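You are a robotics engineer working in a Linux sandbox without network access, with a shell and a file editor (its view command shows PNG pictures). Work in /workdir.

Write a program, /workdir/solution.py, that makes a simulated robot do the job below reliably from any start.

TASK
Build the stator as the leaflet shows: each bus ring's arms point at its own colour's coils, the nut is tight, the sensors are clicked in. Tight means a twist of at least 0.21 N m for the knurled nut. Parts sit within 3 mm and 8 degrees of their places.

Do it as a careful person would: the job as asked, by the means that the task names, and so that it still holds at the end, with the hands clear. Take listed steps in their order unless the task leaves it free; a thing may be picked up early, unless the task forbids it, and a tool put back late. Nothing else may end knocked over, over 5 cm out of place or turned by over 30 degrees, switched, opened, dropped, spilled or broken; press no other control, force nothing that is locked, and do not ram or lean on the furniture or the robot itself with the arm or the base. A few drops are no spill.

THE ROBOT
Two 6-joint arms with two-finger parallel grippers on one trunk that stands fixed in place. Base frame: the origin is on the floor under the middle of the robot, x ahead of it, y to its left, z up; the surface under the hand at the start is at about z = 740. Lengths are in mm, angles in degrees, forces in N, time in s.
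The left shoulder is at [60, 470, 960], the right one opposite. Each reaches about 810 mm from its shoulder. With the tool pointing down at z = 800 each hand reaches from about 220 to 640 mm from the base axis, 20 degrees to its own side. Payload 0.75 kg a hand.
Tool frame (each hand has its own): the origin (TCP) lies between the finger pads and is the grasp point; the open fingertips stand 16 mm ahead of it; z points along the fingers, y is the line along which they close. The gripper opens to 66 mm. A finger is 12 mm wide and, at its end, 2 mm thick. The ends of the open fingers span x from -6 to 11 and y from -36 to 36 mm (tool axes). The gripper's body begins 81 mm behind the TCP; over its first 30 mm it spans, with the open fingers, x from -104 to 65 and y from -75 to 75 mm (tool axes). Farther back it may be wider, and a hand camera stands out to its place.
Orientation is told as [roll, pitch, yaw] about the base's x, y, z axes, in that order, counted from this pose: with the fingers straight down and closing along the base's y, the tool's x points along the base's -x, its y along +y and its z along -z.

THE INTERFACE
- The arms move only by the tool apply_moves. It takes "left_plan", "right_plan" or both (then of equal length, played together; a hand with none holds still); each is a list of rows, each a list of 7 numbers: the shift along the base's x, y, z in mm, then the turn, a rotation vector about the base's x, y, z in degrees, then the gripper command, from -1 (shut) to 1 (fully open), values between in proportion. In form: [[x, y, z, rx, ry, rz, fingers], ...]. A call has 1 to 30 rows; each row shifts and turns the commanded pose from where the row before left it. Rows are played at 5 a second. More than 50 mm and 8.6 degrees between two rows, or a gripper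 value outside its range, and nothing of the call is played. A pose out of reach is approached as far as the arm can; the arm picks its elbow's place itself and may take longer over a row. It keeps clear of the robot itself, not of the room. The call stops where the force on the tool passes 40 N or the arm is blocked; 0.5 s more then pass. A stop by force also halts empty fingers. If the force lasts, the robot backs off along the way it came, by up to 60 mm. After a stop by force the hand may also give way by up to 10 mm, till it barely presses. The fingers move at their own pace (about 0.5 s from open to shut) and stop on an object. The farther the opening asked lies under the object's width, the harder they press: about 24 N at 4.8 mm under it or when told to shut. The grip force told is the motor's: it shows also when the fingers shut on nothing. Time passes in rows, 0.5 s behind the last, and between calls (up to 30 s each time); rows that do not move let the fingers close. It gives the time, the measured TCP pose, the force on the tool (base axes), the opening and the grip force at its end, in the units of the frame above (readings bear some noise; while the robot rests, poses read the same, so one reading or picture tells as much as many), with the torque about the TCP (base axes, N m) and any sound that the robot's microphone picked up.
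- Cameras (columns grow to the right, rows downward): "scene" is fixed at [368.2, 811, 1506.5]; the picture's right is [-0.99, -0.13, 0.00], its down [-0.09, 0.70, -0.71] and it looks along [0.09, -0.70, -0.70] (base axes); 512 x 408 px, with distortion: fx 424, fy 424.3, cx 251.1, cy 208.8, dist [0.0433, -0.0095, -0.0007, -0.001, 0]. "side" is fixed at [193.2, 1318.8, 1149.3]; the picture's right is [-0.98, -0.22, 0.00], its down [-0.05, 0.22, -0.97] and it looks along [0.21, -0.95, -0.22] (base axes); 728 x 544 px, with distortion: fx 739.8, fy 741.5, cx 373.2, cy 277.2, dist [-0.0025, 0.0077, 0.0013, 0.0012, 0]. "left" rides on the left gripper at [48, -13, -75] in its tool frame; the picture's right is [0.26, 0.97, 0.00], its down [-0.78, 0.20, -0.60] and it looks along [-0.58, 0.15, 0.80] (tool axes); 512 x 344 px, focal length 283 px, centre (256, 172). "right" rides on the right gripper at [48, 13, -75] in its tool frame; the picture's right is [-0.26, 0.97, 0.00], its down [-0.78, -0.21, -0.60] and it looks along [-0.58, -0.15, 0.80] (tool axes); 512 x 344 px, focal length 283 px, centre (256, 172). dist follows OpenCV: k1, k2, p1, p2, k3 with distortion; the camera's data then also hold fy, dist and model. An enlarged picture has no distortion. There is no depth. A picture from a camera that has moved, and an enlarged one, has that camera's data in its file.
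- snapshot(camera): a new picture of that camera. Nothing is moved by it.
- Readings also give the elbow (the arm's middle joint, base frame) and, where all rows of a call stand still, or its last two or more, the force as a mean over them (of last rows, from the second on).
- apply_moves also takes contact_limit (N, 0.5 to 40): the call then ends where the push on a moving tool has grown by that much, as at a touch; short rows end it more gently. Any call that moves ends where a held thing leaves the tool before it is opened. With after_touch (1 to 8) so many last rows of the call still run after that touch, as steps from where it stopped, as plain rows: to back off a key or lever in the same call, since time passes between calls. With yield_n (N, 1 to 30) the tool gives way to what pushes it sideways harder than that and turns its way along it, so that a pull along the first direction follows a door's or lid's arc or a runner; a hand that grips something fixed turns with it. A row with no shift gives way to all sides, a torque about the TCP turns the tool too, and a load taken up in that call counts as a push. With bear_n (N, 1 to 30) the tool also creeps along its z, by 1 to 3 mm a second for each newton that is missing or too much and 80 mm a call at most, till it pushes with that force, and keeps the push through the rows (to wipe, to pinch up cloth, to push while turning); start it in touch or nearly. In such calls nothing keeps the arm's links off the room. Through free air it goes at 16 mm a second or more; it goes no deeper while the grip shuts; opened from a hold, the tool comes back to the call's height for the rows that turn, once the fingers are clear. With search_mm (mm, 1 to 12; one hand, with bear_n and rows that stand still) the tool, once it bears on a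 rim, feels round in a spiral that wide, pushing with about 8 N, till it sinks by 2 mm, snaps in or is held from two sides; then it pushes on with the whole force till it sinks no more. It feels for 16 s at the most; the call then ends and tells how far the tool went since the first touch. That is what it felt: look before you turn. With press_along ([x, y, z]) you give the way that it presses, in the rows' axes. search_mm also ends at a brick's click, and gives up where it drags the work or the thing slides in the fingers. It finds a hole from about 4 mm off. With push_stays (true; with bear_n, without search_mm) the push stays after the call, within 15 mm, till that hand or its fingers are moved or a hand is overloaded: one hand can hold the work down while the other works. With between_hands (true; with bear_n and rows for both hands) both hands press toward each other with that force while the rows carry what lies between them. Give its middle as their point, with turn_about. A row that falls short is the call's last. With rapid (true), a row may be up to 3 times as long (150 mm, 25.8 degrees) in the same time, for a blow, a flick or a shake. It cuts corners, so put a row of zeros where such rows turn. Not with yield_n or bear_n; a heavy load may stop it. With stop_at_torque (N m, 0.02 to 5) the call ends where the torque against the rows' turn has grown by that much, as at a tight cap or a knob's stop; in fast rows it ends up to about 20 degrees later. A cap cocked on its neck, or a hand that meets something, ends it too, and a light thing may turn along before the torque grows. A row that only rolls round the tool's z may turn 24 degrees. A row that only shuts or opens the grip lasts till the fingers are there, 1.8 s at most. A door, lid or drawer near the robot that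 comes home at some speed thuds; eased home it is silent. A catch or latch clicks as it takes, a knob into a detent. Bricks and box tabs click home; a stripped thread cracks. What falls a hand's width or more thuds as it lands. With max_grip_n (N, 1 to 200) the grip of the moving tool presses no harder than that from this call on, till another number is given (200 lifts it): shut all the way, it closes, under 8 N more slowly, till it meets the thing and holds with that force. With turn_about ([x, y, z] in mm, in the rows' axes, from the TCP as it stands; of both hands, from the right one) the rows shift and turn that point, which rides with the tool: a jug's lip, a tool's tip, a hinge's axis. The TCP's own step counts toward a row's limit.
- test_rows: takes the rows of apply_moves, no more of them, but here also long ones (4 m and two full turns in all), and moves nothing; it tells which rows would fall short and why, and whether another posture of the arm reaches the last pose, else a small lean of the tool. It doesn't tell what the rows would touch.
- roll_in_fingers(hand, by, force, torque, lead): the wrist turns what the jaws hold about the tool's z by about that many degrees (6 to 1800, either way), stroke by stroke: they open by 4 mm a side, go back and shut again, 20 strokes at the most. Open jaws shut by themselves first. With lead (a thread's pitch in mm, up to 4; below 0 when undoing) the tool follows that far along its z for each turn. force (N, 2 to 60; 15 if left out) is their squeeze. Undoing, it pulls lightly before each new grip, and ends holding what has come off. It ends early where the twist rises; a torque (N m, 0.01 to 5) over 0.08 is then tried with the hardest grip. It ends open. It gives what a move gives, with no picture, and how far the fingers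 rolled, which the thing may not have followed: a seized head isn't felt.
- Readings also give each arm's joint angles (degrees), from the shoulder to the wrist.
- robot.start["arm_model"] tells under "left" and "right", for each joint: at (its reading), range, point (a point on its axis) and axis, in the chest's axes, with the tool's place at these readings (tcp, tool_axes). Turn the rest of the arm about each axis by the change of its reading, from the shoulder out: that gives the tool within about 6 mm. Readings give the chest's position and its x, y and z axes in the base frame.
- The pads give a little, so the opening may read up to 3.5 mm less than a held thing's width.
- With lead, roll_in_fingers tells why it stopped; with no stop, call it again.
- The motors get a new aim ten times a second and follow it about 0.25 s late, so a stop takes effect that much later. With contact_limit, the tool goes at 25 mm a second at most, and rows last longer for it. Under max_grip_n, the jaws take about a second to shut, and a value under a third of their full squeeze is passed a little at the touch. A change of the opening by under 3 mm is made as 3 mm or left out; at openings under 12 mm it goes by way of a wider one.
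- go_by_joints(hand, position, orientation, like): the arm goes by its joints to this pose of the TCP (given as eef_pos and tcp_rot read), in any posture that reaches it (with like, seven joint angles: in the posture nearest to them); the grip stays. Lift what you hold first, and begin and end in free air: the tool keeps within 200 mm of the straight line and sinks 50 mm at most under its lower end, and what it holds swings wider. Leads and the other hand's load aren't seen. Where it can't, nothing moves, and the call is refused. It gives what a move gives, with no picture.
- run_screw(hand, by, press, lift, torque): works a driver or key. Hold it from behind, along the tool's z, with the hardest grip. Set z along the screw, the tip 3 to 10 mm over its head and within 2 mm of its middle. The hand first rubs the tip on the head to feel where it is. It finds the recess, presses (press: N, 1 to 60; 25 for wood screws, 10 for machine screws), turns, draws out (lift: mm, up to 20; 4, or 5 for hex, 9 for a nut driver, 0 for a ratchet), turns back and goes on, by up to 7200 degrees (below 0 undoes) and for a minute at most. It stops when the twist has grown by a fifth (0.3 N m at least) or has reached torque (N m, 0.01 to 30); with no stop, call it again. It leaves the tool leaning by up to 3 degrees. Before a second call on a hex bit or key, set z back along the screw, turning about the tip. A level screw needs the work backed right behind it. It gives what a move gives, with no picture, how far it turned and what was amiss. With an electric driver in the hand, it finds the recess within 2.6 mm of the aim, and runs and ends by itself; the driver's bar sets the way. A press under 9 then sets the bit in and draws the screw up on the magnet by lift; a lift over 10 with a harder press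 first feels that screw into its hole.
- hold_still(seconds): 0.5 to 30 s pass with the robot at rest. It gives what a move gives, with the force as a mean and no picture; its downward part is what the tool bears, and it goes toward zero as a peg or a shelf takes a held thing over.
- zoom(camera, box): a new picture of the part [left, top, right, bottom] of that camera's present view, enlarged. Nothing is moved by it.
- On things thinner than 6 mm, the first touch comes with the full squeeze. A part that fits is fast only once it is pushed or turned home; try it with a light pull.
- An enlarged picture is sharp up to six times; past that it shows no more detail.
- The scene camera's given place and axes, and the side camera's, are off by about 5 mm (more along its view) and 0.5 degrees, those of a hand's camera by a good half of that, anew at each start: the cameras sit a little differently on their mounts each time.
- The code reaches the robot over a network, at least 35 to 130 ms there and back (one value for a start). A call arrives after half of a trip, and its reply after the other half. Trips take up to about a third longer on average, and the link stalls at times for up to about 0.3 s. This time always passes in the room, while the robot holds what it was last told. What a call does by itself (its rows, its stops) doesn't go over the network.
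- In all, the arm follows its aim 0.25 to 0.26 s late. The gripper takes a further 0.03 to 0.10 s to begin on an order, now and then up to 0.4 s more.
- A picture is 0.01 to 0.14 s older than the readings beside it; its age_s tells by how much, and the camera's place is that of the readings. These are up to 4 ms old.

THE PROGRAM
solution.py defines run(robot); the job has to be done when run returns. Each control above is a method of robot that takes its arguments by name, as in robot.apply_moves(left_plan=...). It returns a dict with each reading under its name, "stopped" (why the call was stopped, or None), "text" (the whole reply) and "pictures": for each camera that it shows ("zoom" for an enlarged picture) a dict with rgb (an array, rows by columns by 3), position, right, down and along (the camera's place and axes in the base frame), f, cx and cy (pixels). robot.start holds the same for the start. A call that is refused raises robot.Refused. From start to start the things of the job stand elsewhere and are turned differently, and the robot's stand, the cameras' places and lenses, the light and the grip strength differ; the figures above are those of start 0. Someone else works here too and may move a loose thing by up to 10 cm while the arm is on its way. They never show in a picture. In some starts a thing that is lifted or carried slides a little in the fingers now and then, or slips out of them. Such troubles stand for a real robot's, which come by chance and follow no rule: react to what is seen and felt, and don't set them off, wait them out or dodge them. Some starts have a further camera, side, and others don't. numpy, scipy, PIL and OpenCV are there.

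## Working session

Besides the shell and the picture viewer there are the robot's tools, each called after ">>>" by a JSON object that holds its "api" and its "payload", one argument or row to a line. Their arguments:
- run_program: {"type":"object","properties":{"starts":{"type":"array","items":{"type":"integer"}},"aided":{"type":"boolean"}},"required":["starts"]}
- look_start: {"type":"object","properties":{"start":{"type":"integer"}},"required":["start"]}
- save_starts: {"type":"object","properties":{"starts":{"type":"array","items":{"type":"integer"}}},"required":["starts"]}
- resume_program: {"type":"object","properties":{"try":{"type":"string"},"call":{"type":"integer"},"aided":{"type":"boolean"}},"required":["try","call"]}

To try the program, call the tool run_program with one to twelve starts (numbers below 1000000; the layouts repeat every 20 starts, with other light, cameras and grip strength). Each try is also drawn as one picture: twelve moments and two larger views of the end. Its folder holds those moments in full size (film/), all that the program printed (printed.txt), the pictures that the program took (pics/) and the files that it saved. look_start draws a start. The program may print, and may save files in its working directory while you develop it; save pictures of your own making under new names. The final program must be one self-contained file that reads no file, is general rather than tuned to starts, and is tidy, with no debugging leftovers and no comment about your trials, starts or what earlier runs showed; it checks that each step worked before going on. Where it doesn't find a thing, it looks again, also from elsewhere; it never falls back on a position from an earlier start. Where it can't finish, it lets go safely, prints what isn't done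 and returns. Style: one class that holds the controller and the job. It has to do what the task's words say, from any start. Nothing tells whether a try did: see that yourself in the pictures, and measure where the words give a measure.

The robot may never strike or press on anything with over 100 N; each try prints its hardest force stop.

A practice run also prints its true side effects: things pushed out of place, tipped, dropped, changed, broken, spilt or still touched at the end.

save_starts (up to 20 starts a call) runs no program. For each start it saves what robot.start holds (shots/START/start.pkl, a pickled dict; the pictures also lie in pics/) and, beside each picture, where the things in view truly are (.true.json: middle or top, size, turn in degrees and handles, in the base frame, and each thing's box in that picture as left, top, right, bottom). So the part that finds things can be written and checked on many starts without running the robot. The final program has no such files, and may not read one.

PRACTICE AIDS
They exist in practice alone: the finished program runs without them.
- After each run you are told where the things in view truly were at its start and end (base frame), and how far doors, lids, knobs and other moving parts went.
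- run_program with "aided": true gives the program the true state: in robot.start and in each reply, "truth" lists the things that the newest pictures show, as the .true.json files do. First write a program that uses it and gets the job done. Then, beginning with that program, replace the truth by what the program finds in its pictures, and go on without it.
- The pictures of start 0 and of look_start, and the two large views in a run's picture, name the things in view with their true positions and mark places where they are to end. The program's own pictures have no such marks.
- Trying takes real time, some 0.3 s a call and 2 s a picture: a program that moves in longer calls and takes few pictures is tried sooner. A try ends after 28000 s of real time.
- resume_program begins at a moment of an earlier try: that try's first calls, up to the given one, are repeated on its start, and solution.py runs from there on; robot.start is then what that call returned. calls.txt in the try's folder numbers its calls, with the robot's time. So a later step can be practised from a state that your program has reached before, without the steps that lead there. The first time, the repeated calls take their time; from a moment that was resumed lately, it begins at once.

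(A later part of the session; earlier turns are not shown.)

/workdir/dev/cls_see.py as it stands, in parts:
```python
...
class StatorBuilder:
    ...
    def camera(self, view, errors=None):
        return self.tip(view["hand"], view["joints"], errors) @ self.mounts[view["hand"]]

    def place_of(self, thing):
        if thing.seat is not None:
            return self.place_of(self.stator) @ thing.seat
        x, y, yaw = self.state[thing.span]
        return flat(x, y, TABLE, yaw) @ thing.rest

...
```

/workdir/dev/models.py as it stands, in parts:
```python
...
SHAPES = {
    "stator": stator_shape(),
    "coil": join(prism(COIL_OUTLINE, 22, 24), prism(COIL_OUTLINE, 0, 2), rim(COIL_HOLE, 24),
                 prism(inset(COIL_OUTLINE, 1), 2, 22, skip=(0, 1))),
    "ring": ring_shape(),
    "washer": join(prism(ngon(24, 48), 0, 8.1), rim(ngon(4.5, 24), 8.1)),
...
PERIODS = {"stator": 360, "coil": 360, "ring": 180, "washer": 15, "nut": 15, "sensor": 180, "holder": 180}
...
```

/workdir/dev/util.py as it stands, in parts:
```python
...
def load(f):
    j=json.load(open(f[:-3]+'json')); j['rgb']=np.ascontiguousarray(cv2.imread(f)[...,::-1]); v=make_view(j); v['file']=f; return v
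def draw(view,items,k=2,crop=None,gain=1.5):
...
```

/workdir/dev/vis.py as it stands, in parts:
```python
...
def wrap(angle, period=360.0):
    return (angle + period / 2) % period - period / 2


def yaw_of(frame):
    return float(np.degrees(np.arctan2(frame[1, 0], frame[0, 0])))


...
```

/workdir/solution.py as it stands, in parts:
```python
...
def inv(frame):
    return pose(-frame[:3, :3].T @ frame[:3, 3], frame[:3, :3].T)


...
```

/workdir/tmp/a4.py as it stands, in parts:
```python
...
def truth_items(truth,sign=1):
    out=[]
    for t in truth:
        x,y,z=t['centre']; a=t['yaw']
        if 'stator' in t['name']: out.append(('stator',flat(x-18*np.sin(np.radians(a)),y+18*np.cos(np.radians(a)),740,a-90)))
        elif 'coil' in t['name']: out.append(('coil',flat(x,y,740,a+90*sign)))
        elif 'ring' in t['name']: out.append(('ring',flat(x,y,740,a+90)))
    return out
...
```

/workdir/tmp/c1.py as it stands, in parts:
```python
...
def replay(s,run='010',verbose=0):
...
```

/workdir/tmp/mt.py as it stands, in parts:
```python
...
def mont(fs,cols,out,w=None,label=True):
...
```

```bash
cd /workdir && cat dev/see.py dev/cls_see.py
```

```text
from arm import *  # dev

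CELL, MAP_CORNER, MAP_SIZE = 2.0, np.array([100.0, -760.0]), (420, 800)
MAP_POINTS = np.stack(np.meshgrid(*[np.arange(n) for n in MAP_SIZE], indexing="ij"), -1) * CELL + MAP_CORNER
ERROR_SPREAD = np.r_[[1.3] * 6, 2.5, 2.5, 3, 0.4, 0.4, 0.01, 0.3, 0.3, 1, 0.4, 0.4, 0.4]
SLACK_SPREAD = np.array([0.05, 0.05, 0.08, 0.15, 0.15, 0.15])
SHAPE_SPREAD = np.array([0.15, 0.15, 0.25, 0.1, 0.1, 0.1])


def cells(points):
    """The map cells under these points, as an index."""
    index = np.round((np.asarray(points)[..., :2] - MAP_CORNER) / CELL).astype(int)
    return index[..., 0].clip(0, MAP_SIZE[0] - 1), index[..., 1].clip(0, MAP_SIZE[1] - 1)


def from_above(view, camera, image, height):
    """A picture laid onto the map at a height, and where the view really shows the map."""
    seen = carry(inv(camera), np.dstack([MAP_POINTS, np.full(MAP_SIZE, height)]))
    pixels = project(view, seen).clip(-9, 2000)
    steep = np.linalg.norm(seen, axis=2) < 2.2 * (camera[2, 3] - height)
    return lookup(image, pixels), is_free(view, pixels) & (seen[..., 2] > 15) & steep


def disc_centres(view, camera, radius, height, count=2):
    """The likeliest middles of a level circle."""
    image, shown = from_above(view, camera, view["image"], height)
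    layers = edge_layers(image, cv2.erode(shown.astype(np.uint8), np.ones((3, 3))))
    half = int(radius / CELL) + 2
    v, u = np.mgrid[-half:half + 1, -half:half + 1]
    ring, angle = np.abs(np.hypot(u, v) - radius / CELL) < 1, np.arctan2(v, u)
    score = sum(cv2.filter2D(layer, -1, (ring * wave(2 * angle)).astype(np.float32) / ring.sum())
                for layer, wave in zip(layers, (np.cos, np.sin)))
    peaks = np.argwhere((score >= cv2.dilate(score, np.ones((15, 15)))) & (score > 0.1))
    return [MAP_POINTS[tuple(peak)] for peak in sorted(peaks, key=lambda peak: -score[tuple(peak)])[:count]]


def paint_shares(view, mask):
    counts = np.bincount(view["paint"][mask & (view["free"] > 0)], minlength=len(PAINTS))
    return dict(zip(PAINTS, counts / max(counts.sum(), 1)))


def appearance(view, kind, frame):
    """How much of a shape's place is in sight, the colours in it, those just beside it and those round it."""
    points = carry(frame, CORES[kind])
    if points[:, 2].min() < 15:
        return 0.0, None, None, None
    scale = view["f"] / frame[2, 3]
    inside, beside, around = (silhouette(view, points, margin) for margin in (0, 1.5 + scale, 2 + 9 * scale))
    area = cv2.contourArea(cv2.convexHull(project(view, points).astype(np.float32)))
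    shown = (inside & (view["free"] > 0)).sum() / max(area, 1)
    near = silhouette(view, points, 3 + 2.5 * scale) & ~beside
    return shown, paint_shares(view, inside), paint_shares(view, near), paint_shares(view, around & ~beside)


PLAY = np.array([0.12, 0.85, 0.45, 0.16, 0.22, 0.15])
GOOD_MATCH = {"stator": 0.4, "coil": 0.45, "ring": 0.45, "washer": 0.45, "nut": 0.45, "sensor": 0.38, "holder": 0.35}
FILL = {"coil": 0.3, "ring": 0.65, "washer": 0.7, "nut": 0.6, "sensor": 0.9, "holder": 0.85}
from see import *  # dev


class StatorBuilder:
    """Drives both arms, keeps track of what lies where, and builds the stator."""

    def __init__(self, robot):
        self.robot = robot
        start = robot.start
        self.arms = {hand: arm_geometry(start["arm_model"][hand], start["chest position"]) for hand in HANDS}
        self.take(start)
        self.command = dict(self.read)
        self.opening = {hand: 66.0 for hand in HANDS}
        self.lead = {hand: np.array([-PLAY, PLAY]) for hand in HANDS}
        self.told = {hand: inv(self.read[hand]) @ make_view(start["pictures"][hand])["pose"] for hand in HANDS}
        self.mounts = {hand: inv(TIP) @ self.told[hand] for hand in HANDS}
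        self.mats = {hand: np.array([125.0, 137.0, 126.0]) for hand in HANDS}
        self.last_sighted = dict(self.joints)
        self.spans = {hand: np.arange(24) + 24 * k for k, hand in enumerate(HANDS)}
        self.state = np.zeros(48)
        self.covariance = np.diag(np.tile(np.r_[ERROR_SPREAD, SLACK_SPREAD], 2) ** 2)
        self.things, self.stator, self.held = [], None, None
        self.mat_votes, self.pale_votes = np.zeros(MAP_SIZE), np.zeros(MAP_SIZE)

    def take(self, reply):
        self.reply = reply
        turns = {hand: Rotation.from_euler("xyz", reply[hand + "_tcp_rot"], degrees=True) for hand in HANDS}
        self.read = {hand: pose(reply[hand + "_eef_pos"], turns[hand].as_matrix() @ DOWN) for hand in HANDS}
        self.joints = {hand: inverse(self.arms[hand], self.read[hand]) for hand in HANDS}

    # ---- Where the hands and the things truly are: one filter for the arms' errors and the things' places.

    def corrections(self, hand, errors=None):
        errors = self.state[self.spans[hand]] if errors is None else errors
        shoulder = self.arms[hand][0]
        return (pose(shoulder + errors[6:9], errors[9:12]) @ pose(-shoulder), errors[:6] + errors[18:],
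                TIP @ pose(errors[12:15], errors[15:18]))

    def tip(self, hand, joints=None, errors=None):
        """The pose of the middle between the fingertips."""
        base, offsets, tool = self.corrections(hand, errors)
        return base @ forward(self.arms[hand], (self.joints[hand] if joints is None else joints) + offsets) @ tool

    def joints_for(self, hand, tip):
        base, offsets, tool = self.corrections(hand)
        return inverse(self.arms[hand], inv(base) @ tip @ inv(tool)) - offsets

    def camera(self, view, errors=None):
        return self.tip(view["hand"], view["joints"], errors) @ self.mounts[view["hand"]]

    def place_of(self, thing):
        if thing.seat is not None:
            return self.place_of(self.stator) @ thing.seat
        x, y, yaw = self.state[thing.span]
        return flat(x, y, TABLE, yaw) @ thing.rest

    def add_thing(self, kind, colour, place, rest):
        thing = SimpleNamespace(kind=kind, colour=colour, seat=None, span=len(self.state) + np.arange(3))
        self.state, self.covariance = np.pad(self.state, (0, 3)), np.pad(self.covariance, (0, 3))
        self.things.append(thing)
        self.set_place(thing, place, rest)
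        return thing

    def set_place(self, thing, place, rest, spread=8.0):
        ground = place @ inv(rest)
        thing.rest, self.state[thing.span] = rest, [*ground[:2, 3], yaw_of(ground)]
        self.covariance[thing.span] = self.covariance[:, thing.span] = 0
        self.covariance[thing.span, thing.span] = spread ** 2

    def expect(self, view, thing):
        """A thing's pose in a view, its covariance, and how that pose goes with the filter's state."""
        span, place = self.spans[view["hand"]], self.place_of(thing)
        frame = inv(self.camera(view)) @ place
        rates = np.zeros((6, len(self.state)))
        for index, nudge in zip(span[:18], np.eye(24)):
            rates[:, index] = offset(frame, inv(self.camera(view, self.state[span] + 0.1 * nudge)) @ place) / 0.1
        rates[:, span[18:]] = rates[:, span[:6]]
        ground = place @ inv(thing.rest)
        for index, nudge in zip(thing.span, (pose((0.1, 0, 0)) @ ground, pose((0, 0.1, 0)) @ ground,
                                             ground @ flat(0, 0, 0, 0.1))):
            rates[:, index] = offset(place, nudge @ thing.rest) / 0.1
        own = SHAPE_SPREAD * (1 if thing.kind == "stator" else [1.5, 1.5, 2, 5, 5, 5])
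        return frame, rates @ self.covariance @ rates.T + np.diag(own ** 2), rates

    def shape_of(self, thing):
        parts = [moved(part.seat, SHAPES[part.kind]) for part in self.things if part.seat is not None]
        return join(SHAPES["stator"], *parts) if thing.kind == "stator" else SHAPES[thing.kind]

    def sight(self, view, thing):
        """Fits a known thing in a view and learns from it. Tells whether it was there."""
        frame, spread, rates = self.expect(view, thing)
        shape = self.shape_of(thing)
        doubt = np.sqrt(np.trace(spread[:3, :3])) * view["f"] / max(np.linalg.norm(frame[:3, 3]), 50)
        guess = slide_search(view, shape, frame, 4 + 2.5 * doubt)[1]
        fit = fit_edges(view, shape, guess, 4 * spread, anchor=frame)
        change, weight = offset(frame, fit["pose"]), np.linalg.inv(spread)
        self.note("sight", view, thing, fit, change, change @ weight @ change)  # dev
        if fit["match"] < GOOD_MATCH[thing.kind] or fit["count"] < 25 or change @ weight @ change > 60:
            return False
        gain = self.covariance @ rates.T @ weight
        self.state = self.state + gain @ change
        self.covariance = self.covariance - gain @ (spread - np.linalg.inv(fit["info"] / 4 + weight)) @ gain.T
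        return True

    # ---- Looking

    def picture(self, hand):
        view = make_view(self.robot.snapshot(camera=hand)["pictures"][hand])
        self.joints[hand] = inverse(self.arms[hand], view["pose"] @ inv(self.told[hand]))
        view.update(hand=hand, joints=self.joints[hand], opening=self.reply[hand + "_opening"])
        return view

    def prepare(self, view):
        """Masks the fingers, sorts the colours, and lets the filter forget the slack of the last posture."""
        hand = view["hand"]
        for hull in finger_hulls(view["opening"]):
            view["free"][silhouette(view, carry(inv(self.mounts[hand]), hull), 4)] = 0
        pixels = np.argwhere(view["free"][::4, ::4])[:, ::-1] * 4.0
        ground = on_level(view, self.camera(view), pixels, TABLE)
        bare = (np.abs(ground[:, 0] - 465) < 175) & (np.abs(ground[:, 1] - 100) < 450)
        if self.stator:
            bare &= np.linalg.norm(ground - self.place_of(self.stator)[:3, 3], axis=1) > 150
        if bare.sum() > 300:
            self.mats[hand] = np.median(lookup(view["image"], pixels[bare]), 0)
        view["paint"] = paint(view, self.mats[hand])
        slack = self.spans[hand][18:]
        kept = np.exp(-np.abs(view["joints"] - self.last_sighted[hand]).max() / 12)
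        self.state[slack] *= kept
        self.covariance[slack] *= kept
        self.covariance[:, slack] *= kept
        self.covariance[slack, slack] += (1 - kept ** 2) * SLACK_SPREAD ** 2
        self.last_sighted[hand] = view["joints"]
        return view

    def calibrate_mount(self, hand, views):
        """Finds the camera's true place from where it sees the hand's own fingertips."""
        guess, shifts = inv(self.mounts[hand]), []
        for view in views:
            outline = finger_outline(view["opening"])
            fit = fit_edges(view, outline, slide_search(view, outline, guess, 25)[1],
                            [5, 5, 5, 0.02, 0.02, 0.02], anchor=guess)
            shifts.append((fit["match"], offset(fit["pose"], guess)[:3]))
            del view["layers"]
        best = sorted(shifts, key=lambda shift: -shift[0])[:3]
        self.note("mount", hand, shifts)  # dev
        self.mounts[hand] = pose(np.median([shift for _, shift in best], 0)) @ self.mounts[hand]

    def best_pose(self, view, kind, spot, reach):
        """Tries every way in which a part may rest near a spot. Gives score, colour, place and rest."""
        camera, shape, guesses = self.camera(view), SHAPES[kind], []
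        pixel = project(view, carry(inv(camera), spot))
        for rest in RESTS.get(kind, [UPRIGHT]):
            middle = carry(rest, CORES[kind])[:, 2].max() * 0.7
            x, y, _ = on_level(view, camera, pixel, TABLE + middle)
            scale = view["f"] / np.linalg.norm(spot - camera[:3, 3])
            tries = [slide_search(view, shape, inv(camera) @ flat(x, y, TABLE, yaw) @ rest, reach * scale)
                     for yaw in np.arange(0, PERIODS[kind] if rest[2, 2] > 0.9 else 360, 15)]
            guesses += [(frame, rest) for _, frame in sorted(tries, key=lambda one: -one[0])[:3]]
        height = 1 + self.doubt(view["hand"])
        results = []
        for frame, rest in guesses:
            place = self.rested(camera @ frame, rest, camera[:3, 3])
            turn = np.kron(np.eye(2), rest[:3, :3])
            spread = turn.T @ np.diag(np.square([6, 6, height, 0.7, 0.7, 10])) @ turn
            fit = fit_edges(view, shape, inv(camera) @ place, spread, widths=(3, 2, 1.4, 1, 0.7, 0.7))
            shown, inside, beside, around = appearance(view, kind, fit["pose"])
            if shown > 0.55 and fit["count"] >= 16:
                colour = max(LOOKS[kind][0], key=inside.get)
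                filled = min(inside[colour] / FILL[kind], 1)
                score = fit["match"] + 0.5 * (filled - 1) - 0.5 * beside[colour] - max(0.5 - around["mat"], 0)
                results.append((score, colour, self.rested(camera @ fit["pose"], rest, camera[:3, 3]), rest,
                                (fit["match"], filled, beside[colour], around["mat"], shown)))
        return max(results, key=lambda result: result[0], default=(0.0,))

    def doubt(self, hand):
        """How far the height of a hand may be off."""
        span, joints = self.spans[hand], self.last_sighted[hand]
        rates = [self.tip(hand, joints, self.state[span] + nudge)[2, 3] for nudge in np.eye(24)]
        rates = np.array(rates) - self.tip(hand, joints)[2, 3]
        return float(np.sqrt(rates @ self.covariance[np.ix_(span, span)] @ rates))

    @staticmethod
    def rested(place, rest, eye):
        """The pose on the bench that looks from the eye like this one."""
        ground = place @ inv(rest)
        sight = ground[:3, 3] - eye
        x, y, _ = eye + sight * (TABLE - eye[2]) / sight[2]
        return flat(x, y, TABLE, yaw_of(ground)) @ rest

    def find_stator(self, view):
        camera, shape, best = self.camera(view), SHAPES["stator"], {"match": 0.0}
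        for x, y in disc_centres(view, camera, 91, TABLE + 8):
            tries = [slide_search(view, shape, inv(camera) @ flat(x, y, TABLE, yaw), 12) for yaw in range(0, 30, 5)]
            frame = max(tries, key=lambda one: one[0])[1]
            fit = fit_edges(view, shape, frame, [8, 8, 8, 2, 2, 5], widths=(5, 4, 3, 2, 1.4, 1, 0.7))
            if fit["count"] > 250 and fit["match"] > best["match"]:
                best = fit
        if best["match"] < 0.4:
            return
        tab = np.array([[x, y, 11.0] for x in (97, 123) for y in (-52, -20, 20, 52)])
        frames = [best["pose"] @ flat(0, 0, 0, 30 * k) for k in range(12)]
        pixels = np.array([project(view, carry(frame, tab)) for frame in frames])
        colours = lookup(view["paint"].astype(np.float32), pixels.round())
        votes = np.where(is_free(view, pixels), 1.0 * (colours == PAINTS.index("pale"))
                         - (colours == PAINTS.index("mat")), 0).sum(1)
        frame = frames[np.argmax(votes)]
        self.note("stator", view, best, votes)  # dev
        if votes.max() >= 3 and votes.max() >= np.sort(votes)[-2] + 2:
            place = self.rested(camera @ frame, UPRIGHT, camera[:3, 3])
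            if self.stator:
                self.set_place(self.stator, place, UPRIGHT)
            else:
                self.stator = self.add_thing("stator", None, place, UPRIGHT)
            self.sight(view, self.stator)

    def take_stock(self, view):
        """Checks the things that a view should show, and adds those that it shows besides."""
        known = np.zeros(view["free"].shape, bool)
        for thing in [thing for thing in self.things if thing.seat is None]:
            frame = inv(self.camera(view)) @ self.place_of(thing)
            shown, inside, _, _ = appearance(view, thing.kind, frame)
            if shown > 0.5 and not self.sight(view, thing):
                if shown > 0.7 and inside["mat"] > 0.6 and thing is not self.stator:
                    self.things.remove(thing)
                if thing is not self.stator:
                    continue
            if shown > 0:
                frame = inv(self.camera(view)) @ self.place_of(thing)
                known |= silhouette(view, carry(frame, CORNERS[thing.kind]), 3)
        camera = self.camera(view)
        for colour in ("red", "yellow", "blue", "pale", "dark"):
            mask = ((view["paint"] == PAINTS.index(colour)) & (view["free"] > 0) & ~known).astype(np.uint8)
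            _, _, stats, centres = cv2.connectedComponentsWithStats(cv2.morphologyEx(mask, cv2.MORPH_OPEN, np.ones((2, 2))))
            for pixel, count in zip(centres[1:], stats[1:, cv2.CC_STAT_AREA]):
                spot = on_level(view, camera, pixel, TABLE + 10)
                sight, depth = np.linalg.norm(spot - camera[:3, 3]), carry(inv(camera), spot)[2]
                area = count * depth ** 3 / sight / view["f"] ** 2
                kinds = [kind for kind, (colours, low, high) in LOOKS.items() if colour in colours and low < area < high]
                if kinds and sight < min(600, 2.2 * (camera[2, 3] - TABLE)):
                    self.discover(view, kinds, spot)

    def discover(self, view, kinds, spot):
        found = {kind: self.best_pose(view, kind, spot, 14 if kind != "holder" else 30) for kind in kinds}
        kind = max(found, key=lambda name: found[name][0])
        self.note("discover", view, kind, spot, found)  # dev
        if found[kind][0] < 0.42:
            return
        _, colour, place, rest, _ = found[kind]
        for thing in list(self.things):
            if thing.seat is None and np.linalg.norm((self.place_of(thing) - place)[:2, 3]) < 22:
                self.things.remove(thing)
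        self.sight(view, self.add_thing(kind, colour if kind in ("coil", "ring") else None, place, rest))
```

```bash
cd /workdir && cat dev/ctl0.py dev/util.py tmp/c1.py tmp/mt.py; cat solution.py | tail -60
```

```text
from arm import *  # dev
import pickle, time

PLAY = np.array([0.15, 0.85, 0.5, 0.4, 0.25, 0.15])


class Ctl:
    def __init__(self, robot):
        self.robot, self.log = robot, []
        start = robot.start
        self.arms = {h: arm_geometry(start["arm_model"][h], start["chest position"]) for h in HANDS}
        self.take(start)
        self.command = dict(self.read)
        self.opening = {h: 66.0 for h in HANDS}
        self.lead = {h: np.array([-PLAY, PLAY]) for h in HANDS}

    def take(self, reply):
        self.reply = reply
        self.read = {h: pose(reply[h + "_eef_pos"],
                             Rotation.from_euler("xyz", reply[h + "_tcp_rot"], degrees=True).as_matrix() @ DOWN)
                     for h in HANDS}
        self.joints = {h: inverse(self.arms[h], self.read[h]) for h in HANDS}
        return reply

    def line(self, hand, start, end, step):
        arm = self.arms[hand]
        first, last = forward(arm, start)[:3, 3], forward(arm, end)[:3, 3]
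        shares = np.linspace(0, 1, 9)
        turns = [forward(arm, start + s * (end - start)) for s in shares]
        turn = max(np.linalg.norm(row_between(a, b)[3:]) for a, b in zip(turns, turns[1:])) * 8
        length = max(np.linalg.norm(last - first) / step, turn / 7.5)
        count = int(np.ceil(length + 0.7))
        steps = np.ones(count)
        steps[-1] = 0.35
        return [inverse(arm, pose(first + s * (last - first), forward(arm, start + s * (end - start))[:3, :3]))
                for s in np.cumsum(steps) / steps.sum()]

    def move(self, hand, *goals, step=44.0, tag="", **options):
        arm, path = self.arms[hand], [self.joints[hand]]
        for goal in goals:
            path += self.line(hand, path[-1], inverse(arm, goal), step)
        aim, held = inverse(arm, self.command[hand]), path[0].copy()
        side, run, rows = np.zeros(6), np.zeros(6), []
        before = aim.copy()
        for joints in path[1:]:
            change = joints - held
            moving = np.abs(change) > 0.02
            run = np.where(moving, np.where(change * run > 0, run, 0) + change, run)
            held = np.where(moving, joints, held)
            aim = np.where(moving, joints + np.where(change > 0, self.lead[hand][1], self.lead[hand][0]), aim)
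            target = forward(arm, aim)
            row = row_between(self.command[hand], target)
            parts = int(np.ceil(max(np.linalg.norm(row[:3]) / 49.5, np.linalg.norm(row[3:]) / 8.5, 0.5)))
            rows += [[*map(float, row / parts), self.opening[hand] / 33 - 1]] * parts
            self.command[hand] = target
        for k in range(0, len(rows), 30):
            self.take(self.robot.apply_moves(**{hand + "_plan": rows[k:k + 30]}, **options))
            if self.reply["stopped"]:
                print("STOP", self.reply["text"][:300])
                self.command[hand] = self.read[hand]
                return False
        seen = aim - self.joints[hand]
        self.log.append(dict(kind="move", hand=hand, tag=tag, path=np.array(path), aim=aim, before=before, run=run, q=self.joints[hand],
                             lead=self.lead[hand].copy(), reply={k: v for k, v in self.reply.items() if k != "pictures"}))
        for j in np.flatnonzero(run):
            k = int(run[j] > 0)
            change = seen[j] - self.lead[hand][k, j]
            self.lead[hand][k, j] += change
            if abs(run[j]) > 5:
                self.lead[hand][1 - k, j] += 0.5 * change
            if self.lead[hand][1, j] < self.lead[hand][0, j]:
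                self.lead[hand][1 - k, j] = self.lead[hand][k, j]
        e = row_between(goals[-1], self.read[hand])
        print(hand, tag, self.reply["clock"], len(rows), "err", e.round(1), "run", run.round(1), "seen", seen.round(2))
        return True

    def shot(self, hand, tag=""):
        r = self.robot.snapshot(camera=hand)
        if hand + "_eef_pos" in r:
            self.take(r)
        self.log.append(dict(kind="shot", hand=hand, tag=tag, q=self.joints[hand], read=self.read[hand], pic=r["pictures"][hand],
                             reply={k: v for k, v in r.items() if k != "pictures"}))
import json,glob,sys,pickle,os
sys.path.insert(0,'/workdir/dev'); sys.path.insert(0,'/workdir/tmp')
from vis import *
from mt import mont
np.set_printoptions(precision=2,suppress=True,linewidth=170)
def load(f):
    j=json.load(open(f[:-3]+'json')); j['rgb']=np.ascontiguousarray(cv2.imread(f)[...,::-1]); v=make_view(j); v['file']=f; return v
def draw(view,items,k=2,crop=None,gain=1.5):
    im=cv2.resize(np.clip(view['rgb'][...,::-1]*gain,0,255).astype(np.uint8),None,fx=k,fy=k,interpolation=cv2.INTER_CUBIC)
    im=np.ascontiguousarray(im)
    for it in items:
        shape,frame=it[:2]; col=it[2] if len(it)>2 else (0,255,0)
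        p,a=edge_points(view,shape,frame,it[3] if len(it)>3 else (),spacing=3)
        for u in project(view,carry(frame,p)):
            c=((u+.5)*k-.5); cv2.circle(im,(int(round(c[0])),int(round(c[1]))),1 if k>3 else 0,col,-1)
    if crop: im=im[crop[1]*k:crop[3]*k,crop[0]*k:crop[2]*k]
    return im
def dark_free(v,thr=50):
    g=cv2.GaussianBlur(v['rgb'].max(2),(0,0),1.5)
    m=cv2.morphologyEx((g<thr).astype(np.uint8),cv2.MORPH_OPEN,np.ones((9,9)))
    n,l,st,_=cv2.connectedComponentsWithStats(m)
    m=np.isin(l,[i for i in range(1,n) if st[i,4]>6000])
    v['free']=1-cv2.dilate(m.astype(np.uint8),np.ones((9,9)))
import sys; sys.path.insert(0,'dev')
from util import *
import time
src=open('dev/cls_see.py').read(); exec(src)
from a4 import truth_items
def replay(s,run='010',verbose=0):
    D=pickle.load(open(f'runs/{run}_start{s}/log.pkl','rb')); S=[m for m in D['log'] if m['kind']=='shot']
    class R: start=pickle.load(open(f'shots/{s}/start.pkl','rb'))
    B=StatorBuilder(R); notes=[]; B.note=lambda *a: notes.append(a)
    V=[]
    for m in S:
        R.snapshot=staticmethod(lambda camera: {'pictures':{camera:m['pic']}}); V.append(B.picture(m['hand'])); V[-1]['n']=len(V)-1
    t=time.time()
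    for h in HANDS: B.calibrate_mount(h,[v for v in V if v['hand']==h])
    for v in V:
        B.prepare(v)
        if not B.stator: B.find_stator(v)
        B.take_stock(v)
    print('start',s,'%.1fs'%(time.time()-t),{k:sum(t.kind==k for t in B.things) for k in SHAPES})
    for n in notes:
        if n[0]=='discover' and verbose: print('  disc',n[1]['n'],n[3][:2].round(),{k:(round(f[0],2),np.round(f[4],2).tolist()) if len(f)>1 else 0 for k,f in n[4].items()})
        if n[0]=='sight' and verbose>1: print('  sight',n[1]['n'],n[2].kind,'%.2f'%n[3]['match'],n[3]['count'],n[4].round(1),'%.0f'%n[5])
        if n[0]=='stator' and verbose: print('  stator',n[1]['n'],'%.2f'%n[2]['match'],n[2]['count'],n[3])
        if n[0]=='mount' and verbose: print('  mount',n[1],[(round(a,2),b.round(1).tolist()) for a,b in n[2]])
    return B,V,notes
if __name__=='__main__':
    B,V,notes=replay(int(sys.argv[1]),verbose=int(sys.argv[2]))
    for t in B.things: print(t.kind,t.colour,B.state[t.span].round(1),t.rest[2,:].round(1))
    mont([draw(v,[(SHAPES[t.kind],inv(B.camera(v))@B.place_of(t)) for t in B.things],k=1,gain=1.2) for v in V],4,'tmp/v.png')
import sys,cv2,numpy as np,glob
def mont(fs,cols,out,w=None,label=True):
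    ims=[]
    for f in fs:
        im=cv2.imread(f) if isinstance(f,str) else f.copy()
        if w: im=cv2.resize(im,(w,int(round(im.shape[0]*w/im.shape[1]))),interpolation=cv2.INTER_AREA if w<im.shape[1] else cv2.INTER_CUBIC)
        if label and isinstance(f,str): cv2.putText(im,f.split('/')[-1][:-4],(3,14),0,0.5,(0,255,255),1)
        ims.append(im)
    H=max(i.shape[0] for i in ims);W=max(i.shape[1] for i in ims)
    ims=[cv2.copyMakeBorder(i,0,H-i.shape[0],0,W-i.shape[1],0) for i in ims]
    while len(ims)%cols: ims.append(np.zeros_like(ims[0]))
    cv2.imwrite(out,np.vstack([np.hstack(ims[i:i+cols]) for i in range(0,len(ims),cols)]))
if __name__=='__main__':
    mont(sys.argv[3:],int(sys.argv[1]),'tmp/v.png',int(sys.argv[2]) or None)
        aim, held = inverse(arm, self.command[hand]), path[0].copy()
        side, run, rows = np.zeros(6), np.zeros(6), []
        before = aim.copy()
        for joints in path[1:]:
            change = joints - held
            moving = np.abs(change) > 0.02
            run = np.where(moving, np.where(change * run > 0, run, 0) + change, run)
            held = np.where(moving, joints, held)
            aim = np.where(moving, joints + np.where(change > 0, self.lead[hand][1], self.lead[hand][0]), aim)
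            target = forward(arm, aim)
            row = row_between(self.command[hand], target)
            parts = int(np.ceil(max(np.linalg.norm(row[:3]) / 49.5, np.linalg.norm(row[3:]) / 8.5, 0.5)))
            rows += [[*map(float, row / parts), self.opening[hand] / 33 - 1]] * parts
            self.command[hand] = target
        for k in range(0, len(rows), 30):
            self.take(self.robot.apply_moves(**{hand + "_plan": rows[k:k + 30]}, **options))
            if self.reply["stopped"]:
                print("STOP", self.reply["text"][:300])
                self.command[hand] = self.read[hand]
                return False
        seen = aim - self.joints[hand]
        self.log.append(dict(kind="move", hand=hand, tag=tag, path=np.array(path), aim=aim, before=before, run=run, q=self.joints[hand],
                             lead=self.lead[hand].copy(), reply={k: v for k, v in self.reply.items() if k != "pictures"}))
        for j in np.flatnonzero(run):
            k = int(run[j] > 0)
            change = seen[j] - self.lead[hand][k, j]
            self.lead[hand][k, j] += change
            if abs(run[j]) > 5:
                self.lead[hand][1 - k, j] += 0.5 * change
            if self.lead[hand][1, j] < self.lead[hand][0, j]:
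                self.lead[hand][1 - k, j] = self.lead[hand][k, j]
        e = row_between(goals[-1], self.read[hand])
        print(hand, tag, self.reply["clock"], len(rows), "err", e.round(1), "run", run.round(1), "seen", seen.round(2))
        return True

    def shot(self, hand, tag=""):
        r = self.robot.snapshot(camera=hand)
        if hand + "_eef_pos" in r:
            self.take(r)
        self.log.append(dict(kind="shot", hand=hand, tag=tag, q=self.joints[hand], read=self.read[hand], pic=r["pictures"][hand],
                             reply={k: v for k, v in r.items() if k != "pictures"}))


def run(robot):
    C = Ctl(robot)
    import io, contextlib
    with contextlib.redirect_stdout(io.StringIO()):
        for h, s in (("left", 1), ("right", -1)):
            C.take(robot.go_by_joints(hand=h, position=[330, 520 * s, 980], orientation=[0, 0, 0]))
            C.command[h] = tool_pose((330, 520 * s, 980), 0)
        for h, s in (("left", 1), ("right", -1)):
            arm = C.arms[h]
            for az, r, pitch in ((15, 300, -15), (-22, 310, -15), (-52, 400, -15), (-45, 520, 0), (-20, 490, 0), (8, 470, 0)):
                p = arm[0] + rot((0, 0, az * s)) @ [r, 0, 0]
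                T = tool_pose((p[0], p[1], 965), az * s, pitch)
                assert within_limits(inverse(arm, T)), inverse(arm, T)
                C.move(h, T); C.shot(h)
            C.move(h, tool_pose((330, 520 * s, 980), 0))
    for m in C.log: m.pop("reply")
    pickle.dump(dict(log=C.log, truth=robot.start.get("truth"), arms=C.arms), open("log.pkl", "wb"))
```

View /workdir/start0/pics/000_scene.png

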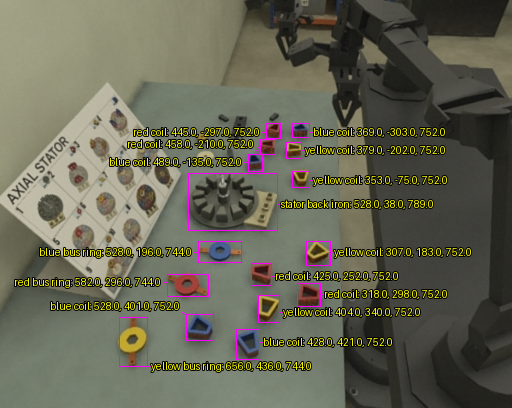

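```bash
cd /workdir && cat tmp/a4.py tmp/lay.py; ls shots shots/0 shots/0/pics runs/010_start0 runs/010_start0/pics; python3 -c "
import json
print(json.dumps(json.load(open('shots/0/pics/000_scene.true.json')))[:1800])"
```

```text
import sys; sys.path.insert(0,'dev')
from util import *
from arm import *
def truth_items(truth,sign=1):
    out=[]
    for t in truth:
        x,y,z=t['centre']; a=t['yaw']
        if 'stator' in t['name']: out.append(('stator',flat(x-18*np.sin(np.radians(a)),y+18*np.cos(np.radians(a)),740,a-90)))
        elif 'coil' in t['name']: out.append(('coil',flat(x,y,740,a+90*sign)))
        elif 'ring' in t['name']: out.append(('ring',flat(x,y,740,a+90)))
    return out
def masked(pic,h,opening=66,mount=None):
    v=make_view(pic); mount=MOUNTS[h] if mount is None else mount
    for hull in finger_hulls(opening): cover(v,carry(inv(mount),hull),8)
    return v
if __name__=='__main__':
  s=int(sys.argv[1])
  D=pickle.load(open(f'runs/008_start{s}/log.pkl','rb'))
  out=[];ims=[]
  for m in [m for m in D['log'] if m['kind']=='shot']:
    h=m['hand']; v=masked(m['pic'],h)
    tip=v['pose']@inv(MOUNTS[h])
    best=None
    items=[(k,F) for k,F in truth_items(D['truth'],1) if (c:=carry(inv(v['pose']),F[:3,3]))[2]>30 and np.all(np.abs(project(v,c)-v['centre'])<[300,220]) and np.linalg.norm(c)<520]
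    if not items: continue
    shape=moved(inv(tip),join(*[moved(F,SHAPES[k]) for k,F in items]))
    shape0=(shape[0],shape[1]); A=inv(MOUNTS[h])
    for F in slide_search(v,shape,A,50,best=2):
        r=fit_edges(v,shape,F,[15,15,15,3,3,3],widths=(8,6,4,3,2,1.4,1,.7,.7),anchor=A)
        if best is None or r['match']>best['match']: best=r
    E=inv(best['pose'])@A  # true tip in read tip frame
    out.append(dict(hand=h,tag=m['tag'],q=m['q'],read=m['read'],tip=tip,fit=best,items=items))
    print(h,m['tag'],len(items),'%.2f'%best['match'],best['count'],offset(np.eye(4),inv(A)@inv(inv(best['pose'])) ).round(1),m['q'].round(0))
    if len(ims)<12 and m['tag']=='a': ims.append(draw(v,[(shape,best['pose'])],k=1))
  pickle.dump(out,open(f'tmp/cal{s}.pkl','wb')); mont(ims,3,f'tmp/v{s}.png')
import json,glob,numpy as np,pickle
names=set()
for s in range(20):
    T={}
    for f in glob.glob(f'shots/{s}/pics/*.true.json'):
        for t in json.load(open(f))['things']:
            T[(t['name'],tuple(t['centre']))]=t; names.add(t['name'])
    st=[t for t in T.values() if 'stator' in t['name']][0]
    a=np.radians(st['yaw']); c=np.array(st['centre'][:2])+18*np.array([-np.sin(a),np.cos(a)])
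    L=np.array([60,470]);R=np.array([60,-470])
    d=lambda p,S:int(np.linalg.norm(np.array(p[:2])-S))
    co=[t for t in T.values() if 'coil' in t['name']]
    ri=[t for t in T.values() if 'ring' in t['name']]
    print(s,'st',c.round(),st['yaw'],st['foot_top_z'],d(c,L),d(c,R),'n',len(T),'L',[t['name'][0]+str(d(t['centre'],L)) for t in co if t['centre'][1]>c[1]],'R',[t['name'][0]+str(d(t['centre'],R)) for t in co if t['centre'][1]<=c[1]],'rings',[d(t['centre'],L) for t in ri], set(t['tilt'] for t in T.values()))
print(names)
runs/010_start0:
calls.txt
film
film.png
log.pkl
pics
printed.txt
solution.py

runs/010_start0/pics:
000_left.json
000_left.png
000_right.json
000_right.png
000_scene.json
000_scene.png
000_side.json
000_side.png
005_left.json
005_left.png
007_left.json
007_left.png
009_left.json
009_left.png
012_left.json
012_left.png
014_left.json
014_left.png
016_left.json
016_left.png
020_right.json
020_right.png
022_right.json
022_right.png
024_right.json
024_right.png
027_right.json
027_right.png
029_right.json
029_right.png
032_right.json
032_right.png

shots:
0
1
10
11
12
13
14
15
16
17
18
19
2
3
4
5
6
7
8
9

shots/0:
pics
start.pkl

shots/0/pics:
000_left.json
000_left.png
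000_left.true.json
000_right.json
000_right.png
000_right.true.json
000_scene.json
000_scene.png
000_scene.true.json
000_side.json
000_side.png
000_side.true.json
{"time_s": 0.0, "things": [{"name": "stator back iron", "centre": [528.0, 38.0, 789.0], "size": [184.0, 220.0, 98.0], "yaw": -98.0, "tilt": 0, "foot_top_z": [740.0, 837.0], "box": [188, 173, 277, 230]}, {"name": "red coil", "centre": [425.0, 252.0, 752.0], "size": [44.0, 42.0, 24.0], "yaw": 91.0, "tilt": 0, "foot_top_z": [740.0, 764.0], "box": [251, 263, 271, 285]}, {"name": "red coil", "centre": [458.0, -210.0, 752.0], "size": [44.0, 42.0, 24.0], "yaw": 95.0, "tilt": 0, "foot_top_z": [740.0, 764.0], "box": [260, 139, 275, 154]}, {"name": "yellow coil", "centre": [307.0, 183.0, 752.0], "size": [44.0, 42.0, 24.0], "yaw": 138.0, "tilt": 0, "foot_top_z": [740.0, 764.0], "box": [306, 241, 330, 265]}, {"name": "yellow coil", "centre": [379.0, -202.0, 752.0], "size": [44.0, 42.0, 24.0], "yaw": -89.0, "tilt": 0, "foot_top_z": [740.0, 764.0], "box": [286, 142, 301, 158]}, {"name": "blue coil", "centre": [528.0, 401.0, 752.0], "size": [44.0, 42.0, 24.0], "yaw": -104.0, "tilt": 0, "foot_top_z": [740.0, 764.0], "box": [186, 314, 213, 340]}, {"name": "blue coil", "centre": [369.0, -303.0, 752.0], "size": [44.0, 42.0, 24.0], "yaw": 118.0, "tilt": 0, "foot_top_z": [740.0, 764.0], "box": [292, 123, 309, 137]}, {"name": "red coil", "centre": [318.0, 298.0, 752.0], "size": [44.0, 42.0, 24.0], "yaw": -95.0, "tilt": 0, "foot_top_z": [740.0, 764.0], "box": [297, 283, 320, 306]}, {"name": "red coil", "centre": [445.0, -297.0, 752.0], "size": [44.0, 42.0, 24.0], "yaw": -19.0, "tilt": 0, "foot_top_z": [740.0, 764.0], "box": [266, 123, 280, 138]}, {"name": "yellow coil", "centre": [404.0, 340.0, 752.0], "size": [44.0, 42.0, 24.0], "yaw":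 170.0, "tilt": 0, "foot_top_z": [740.0, 764.0], "box": [258, 295, 279, 322]}, {"name": "yellow coil", "centre": [353.0, -75.0, 752.0], "size": [44.0, 42.0, 24
```

```bash
cd /workdir && export OMP_NUM_THREADS=1 OPENBLAS_NUM_THREADS=1; cat > tmp/c2.py <<'EOF'
import sys; sys.path.insert(0,'tmp'); sys.path.insert(0,'dev')
from c1 import *
s=int(sys.argv[1])
B,V,notes=replay(s,verbose=0)
T={}
for f in glob.glob(f'shots/{s}/pics/*.true.json'):
    for t in json.load(open(f))['things']: T[(t['name'],tuple(t['centre']))]=t
T=list(T.values())
errs=[];miss=[]
for t,(k,F) in zip(T,truth_items(T)):
    c=[(np.linalg.norm((B.place_of(x)-F)[:2,3]),x) for x in B.things if x.kind==k]
    d,x=min(c,key=lambda a:a[0],default=(99,None))
    if d>25: miss.append((t['name'],t['centre'][:2]))
    else:
        errs.append(round(d,1))
        if x.colour and x.colour not in t['name']: print('COLOUR',t['name'],x.colour)
        if abs(wrap(yaw_of(B.place_of(x))-yaw_of(F),PERIODS[k]))>5: print('YAW',t['name'],yaw_of(B.place_of(x)),yaw_of(F))
print('  err',errs,'miss',miss)
print('  ',[(t.kind,B.state[t.span].round().tolist(),t.rest[2,:3].round().tolist()) for t in B.things if t.kind in('nut','washer','sensor','holder')])
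mont([draw(v,[(SHAPES[t.kind],inv(B.camera(v))@B.place_of(t)) for t in B.things],k=1,gain=1.2) for v in V],4,f'tmp/v{s}.png')
EOF
for s in 0 2 4 6 8; do python3 tmp/c2.py $s > tmp/o$s.txt 2>&1 & python3 tmp/c2.py $((s+1)) > tmp/o$((s+1)).txt 2>&1; wait; done; cat tmp/o[0-9].txt | sed 's/np.float64(\([0-9.]*\))/\1/g'
```

```text
start 0 12.5s {'stator': 1, 'coil': 12, 'ring': 3, 'washer': 1, 'nut': 1, 'sensor': 3, 'holder': 1}
YAW red coil 83.56721297051672 -175.00000000000003
YAW yellow coil 107.23930761351387 1.0
  err [12.4, 10.2, 8.5, 7.6, 15.3, 10.9, 13.1, 7.2, 13.7, 9.1, 10.2, 10.1, 13.2, 12.1, 13.9, 10.7] miss []
   [('washer', [642.0, -135.0, 0.0], [0.0, 0.0, 1.0]), ('sensor', [572.0, -159.0, -71.0], [-1.0, 0.0, 0.0]), ('sensor', [467.0, -371.0, -118.0], [-1.0, 0.0, 0.0]), ('nut', [671.0, -222.0, -1.0], [0.0, 0.0, 1.0]), ('holder', [569.0, -299.0, 91.0], [0.0, 0.0, 1.0]), ('sensor', [628.0, -342.0, -33.0], [-1.0, 0.0, 0.0])]
start 1 14.6s {'stator': 1, 'coil': 11, 'ring': 3, 'washer': 1, 'nut': 1, 'sensor': 3, 'holder': 1}
  err [5.4, 4.5, 7.5, 3.9, 6.7, 3.4, 7.5, 3.1, 6.4, 3.3, 3.1, 7.7, 5.4, 5.0, 5.3] miss [('yellow coil', [277.0, 31.0])]
   [('nut', [550.0, -70.0, -0.0], [0.0, 0.0, 1.0]), ('sensor', [380.0, -34.0, 97.0], [-1.0, 0.0, 0.0]), ('sensor', [660.0, -184.0, -51.0], [-1.0, 0.0, 0.0]), ('washer', [450.0, -336.0, -0.0], [0.0, 0.0, 1.0]), ('sensor', [387.0, -296.0, -177.0], [-1.0, 0.0, 0.0]), ('holder', [501.0, -214.0, 90.0], [0.0, 0.0, 1.0])]
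start 2 13.4s {'stator': 1, 'coil': 11, 'ring': 3, 'washer': 1, 'nut': 1, 'sensor': 3, 'holder': 1}
  err [1.6, 2.8, 1.9, 2.4, 1.5, 3.5, 0.7, 4.2, 1.5, 1.4, 3.5, 1.7, 2.8, 3.8, 3.3] miss [('yellow coil', [417.0, 443.0])]
   [('sensor', [416.0, -116.0, -97.0], [-1.0, 0.0, 0.0]), ('sensor', [424.0, -188.0, 2.0], [-1.0, 0.0, 0.0]), ('sensor', [539.0, -53.0, -57.0], [-1.0, 0.0, 0.0]), ('holder', [507.0, -158.0, 90.0], [0.0, 0.0, 1.0]), ('nut', [626.0, -91.0, -0.0], [0.0, 0.0, 1.0]), ('washer', [354.0, -224.0, -1.0], [0.0, 0.0, 1.0])]
Traceback (most recent call last):
  File "/workdir/tmp/c2.py", line 4, in <module>
    B,V,notes=replay(s,verbose=0)
              ~~~~~~^^^^^^^^^^^^^
  File "/workdir/tmp/c1.py", line 18, in replay
    B.take_stock(v)
    ~~~~~~~~~~~~^^^
  File "<string>", line 240, in take_stock
  File "<string>", line 251, in discover
ValueError: The truth value of an array with more than one element is ambiguous. Use a.any() or a.all()
start 4 14.1s {'stator': 1, 'coil': 11, 'ring': 3, 'washer': 1, 'nut': 1, 'sensor': 3, 'holder': 1}
  err [5.9, 6.0, 5.2, 6.7, 3.6, 8.1, 2.6, 7.6, 3.9, 2.9, 9.4, 4.5, 8.3, 10.0, 7.6] miss [('yellow coil', [415.0, 478.0])]
   [('washer', [599.0, 231.0, 2.0], [0.0, 0.0, 1.0]), ('nut', [465.0, -42.0, -1.0], [0.0, 0.0, 1.0]), ('sensor', [452.0, -131.0, 28.0], [-1.0, 0.0, 0.0]), ('sensor', [535.0, -38.0, -146.0], [-1.0, 0.0, 0.0]), ('sensor', [574.0, -136.0, 117.0], [-1.0, 0.0, 0.0]), ('holder', [510.0, -155.0, 91.0], [0.0, 0.0, 1.0])]
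start 5 12.6s {'stator': 1, 'coil': 12, 'ring': 3, 'washer': 1, 'nut': 1, 'sensor': 3, 'holder': 1}
YAW red coil 24.3805390635881 129.0
  err [3.1, 2.5, 3.2, 2.3, 2.2, 1.6, 2.6, 2.0, 5.8, 2.9, 2.7, 2.1, 2.3, 3.2, 3.8, 3.6] miss []
   [('nut', [495.0, -52.0, -1.0], [0.0, 0.0, 1.0]), ('washer', [599.0, -84.0, -3.0], [0.0, 0.0, 1.0]), ('sensor', [451.0, -375.0, 127.0], [-1.0, 0.0, 0.0]), ('sensor', [494.0, -252.0, 45.0], [-1.0, 0.0, 0.0]), ('holder', [558.0, -213.0, 90.0], [0.0, 0.0, 1.0]), ('sensor', [595.0, -312.0, 16.0], [-1.0, 0.0, 0.0])]
Traceback (most recent call last):
  File "/workdir/tmp/c2.py", line 4, in <module>
    B,V,notes=replay(s,verbose=0)
              ~~~~~~^^^^^^^^^^^^^
  File "/workdir/tmp/c1.py", line 18, in replay
    B.take_stock(v)
    ~~~~~~~~~~~~^^^
  File "<string>", line 240, in take_stock
  File "<string>", line 251, in discover
ValueError: The truth value of an array with more than one element is ambiguous. Use a.any() or a.all()
start 7 11.1s {'stator': 1, 'coil': 12, 'ring': 3, 'washer': 1, 'nut': 1, 'sensor': 1, 'holder': 1}
YAW yellow coil -97.55679136378596 8.0
  err [1.0, 0.3, 1.1, 1.1, 6.6, 0.3, 1.8, 0.6, 1.7, 0.3, 0.6, 0.4, 1.0, 0.7, 1.0, 0.3] miss []
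   [('nut', [613.0, -53.0, -0.0], [0.0, 0.0, 1.0]), ('washer', [689.0, -253.0, -2.0], [0.0, 0.0, 1.0]), ('holder', [559.0, -259.0, 90.0], [0.0, 0.0, 1.0]), ('sensor', [596.0, -216.0, -14.0], [-1.0, 0.0, 0.0])]
start 8 13.3s {'stator': 1, 'coil': 12, 'ring': 3, 'washer': 1, 'nut': 1, 'sensor': 3, 'holder': 1}
  err [5.9, 4.4, 7.1, 2.6, 6.6, 5.0, 7.6, 3.9, 5.4, 4.3, 2.9, 4.8, 6.2, 6.3, 6.7, 5.9] miss []
   [('nut', [595.0, -186.0, -1.0], [0.0, 0.0, 1.0]), ('washer', [599.0, -98.0, -7.0], [0.0, 0.0, 1.0]), ('sensor', [614.0, -273.0, 40.0], [-1.0, 0.0, 0.0]), ('sensor', [691.0, -214.0, 43.0], [-1.0, 0.0, 0.0]), ('sensor', [476.0, -264.0, -113.0], [-1.0, 0.0, 0.0]), ('holder', [564.0, -304.0, 91.0], [0.0, 0.0, 1.0])]
Traceback (most recent call last):
  File "/workdir/tmp/c2.py", line 4, in <module>
    B,V,notes=replay(s,verbose=0)
              ~~~~~~^^^^^^^^^^^^^
  File "/workdir/tmp/c1.py", line 18, in replay
    B.take_stock(v)
    ~~~~~~~~~~~~^^^
  File "<string>", line 240, in take_stock
  File "<string>", line 251, in discover
ValueError: The truth value of an array with more than one element is ambiguous. Use a.any() or a.all()
```

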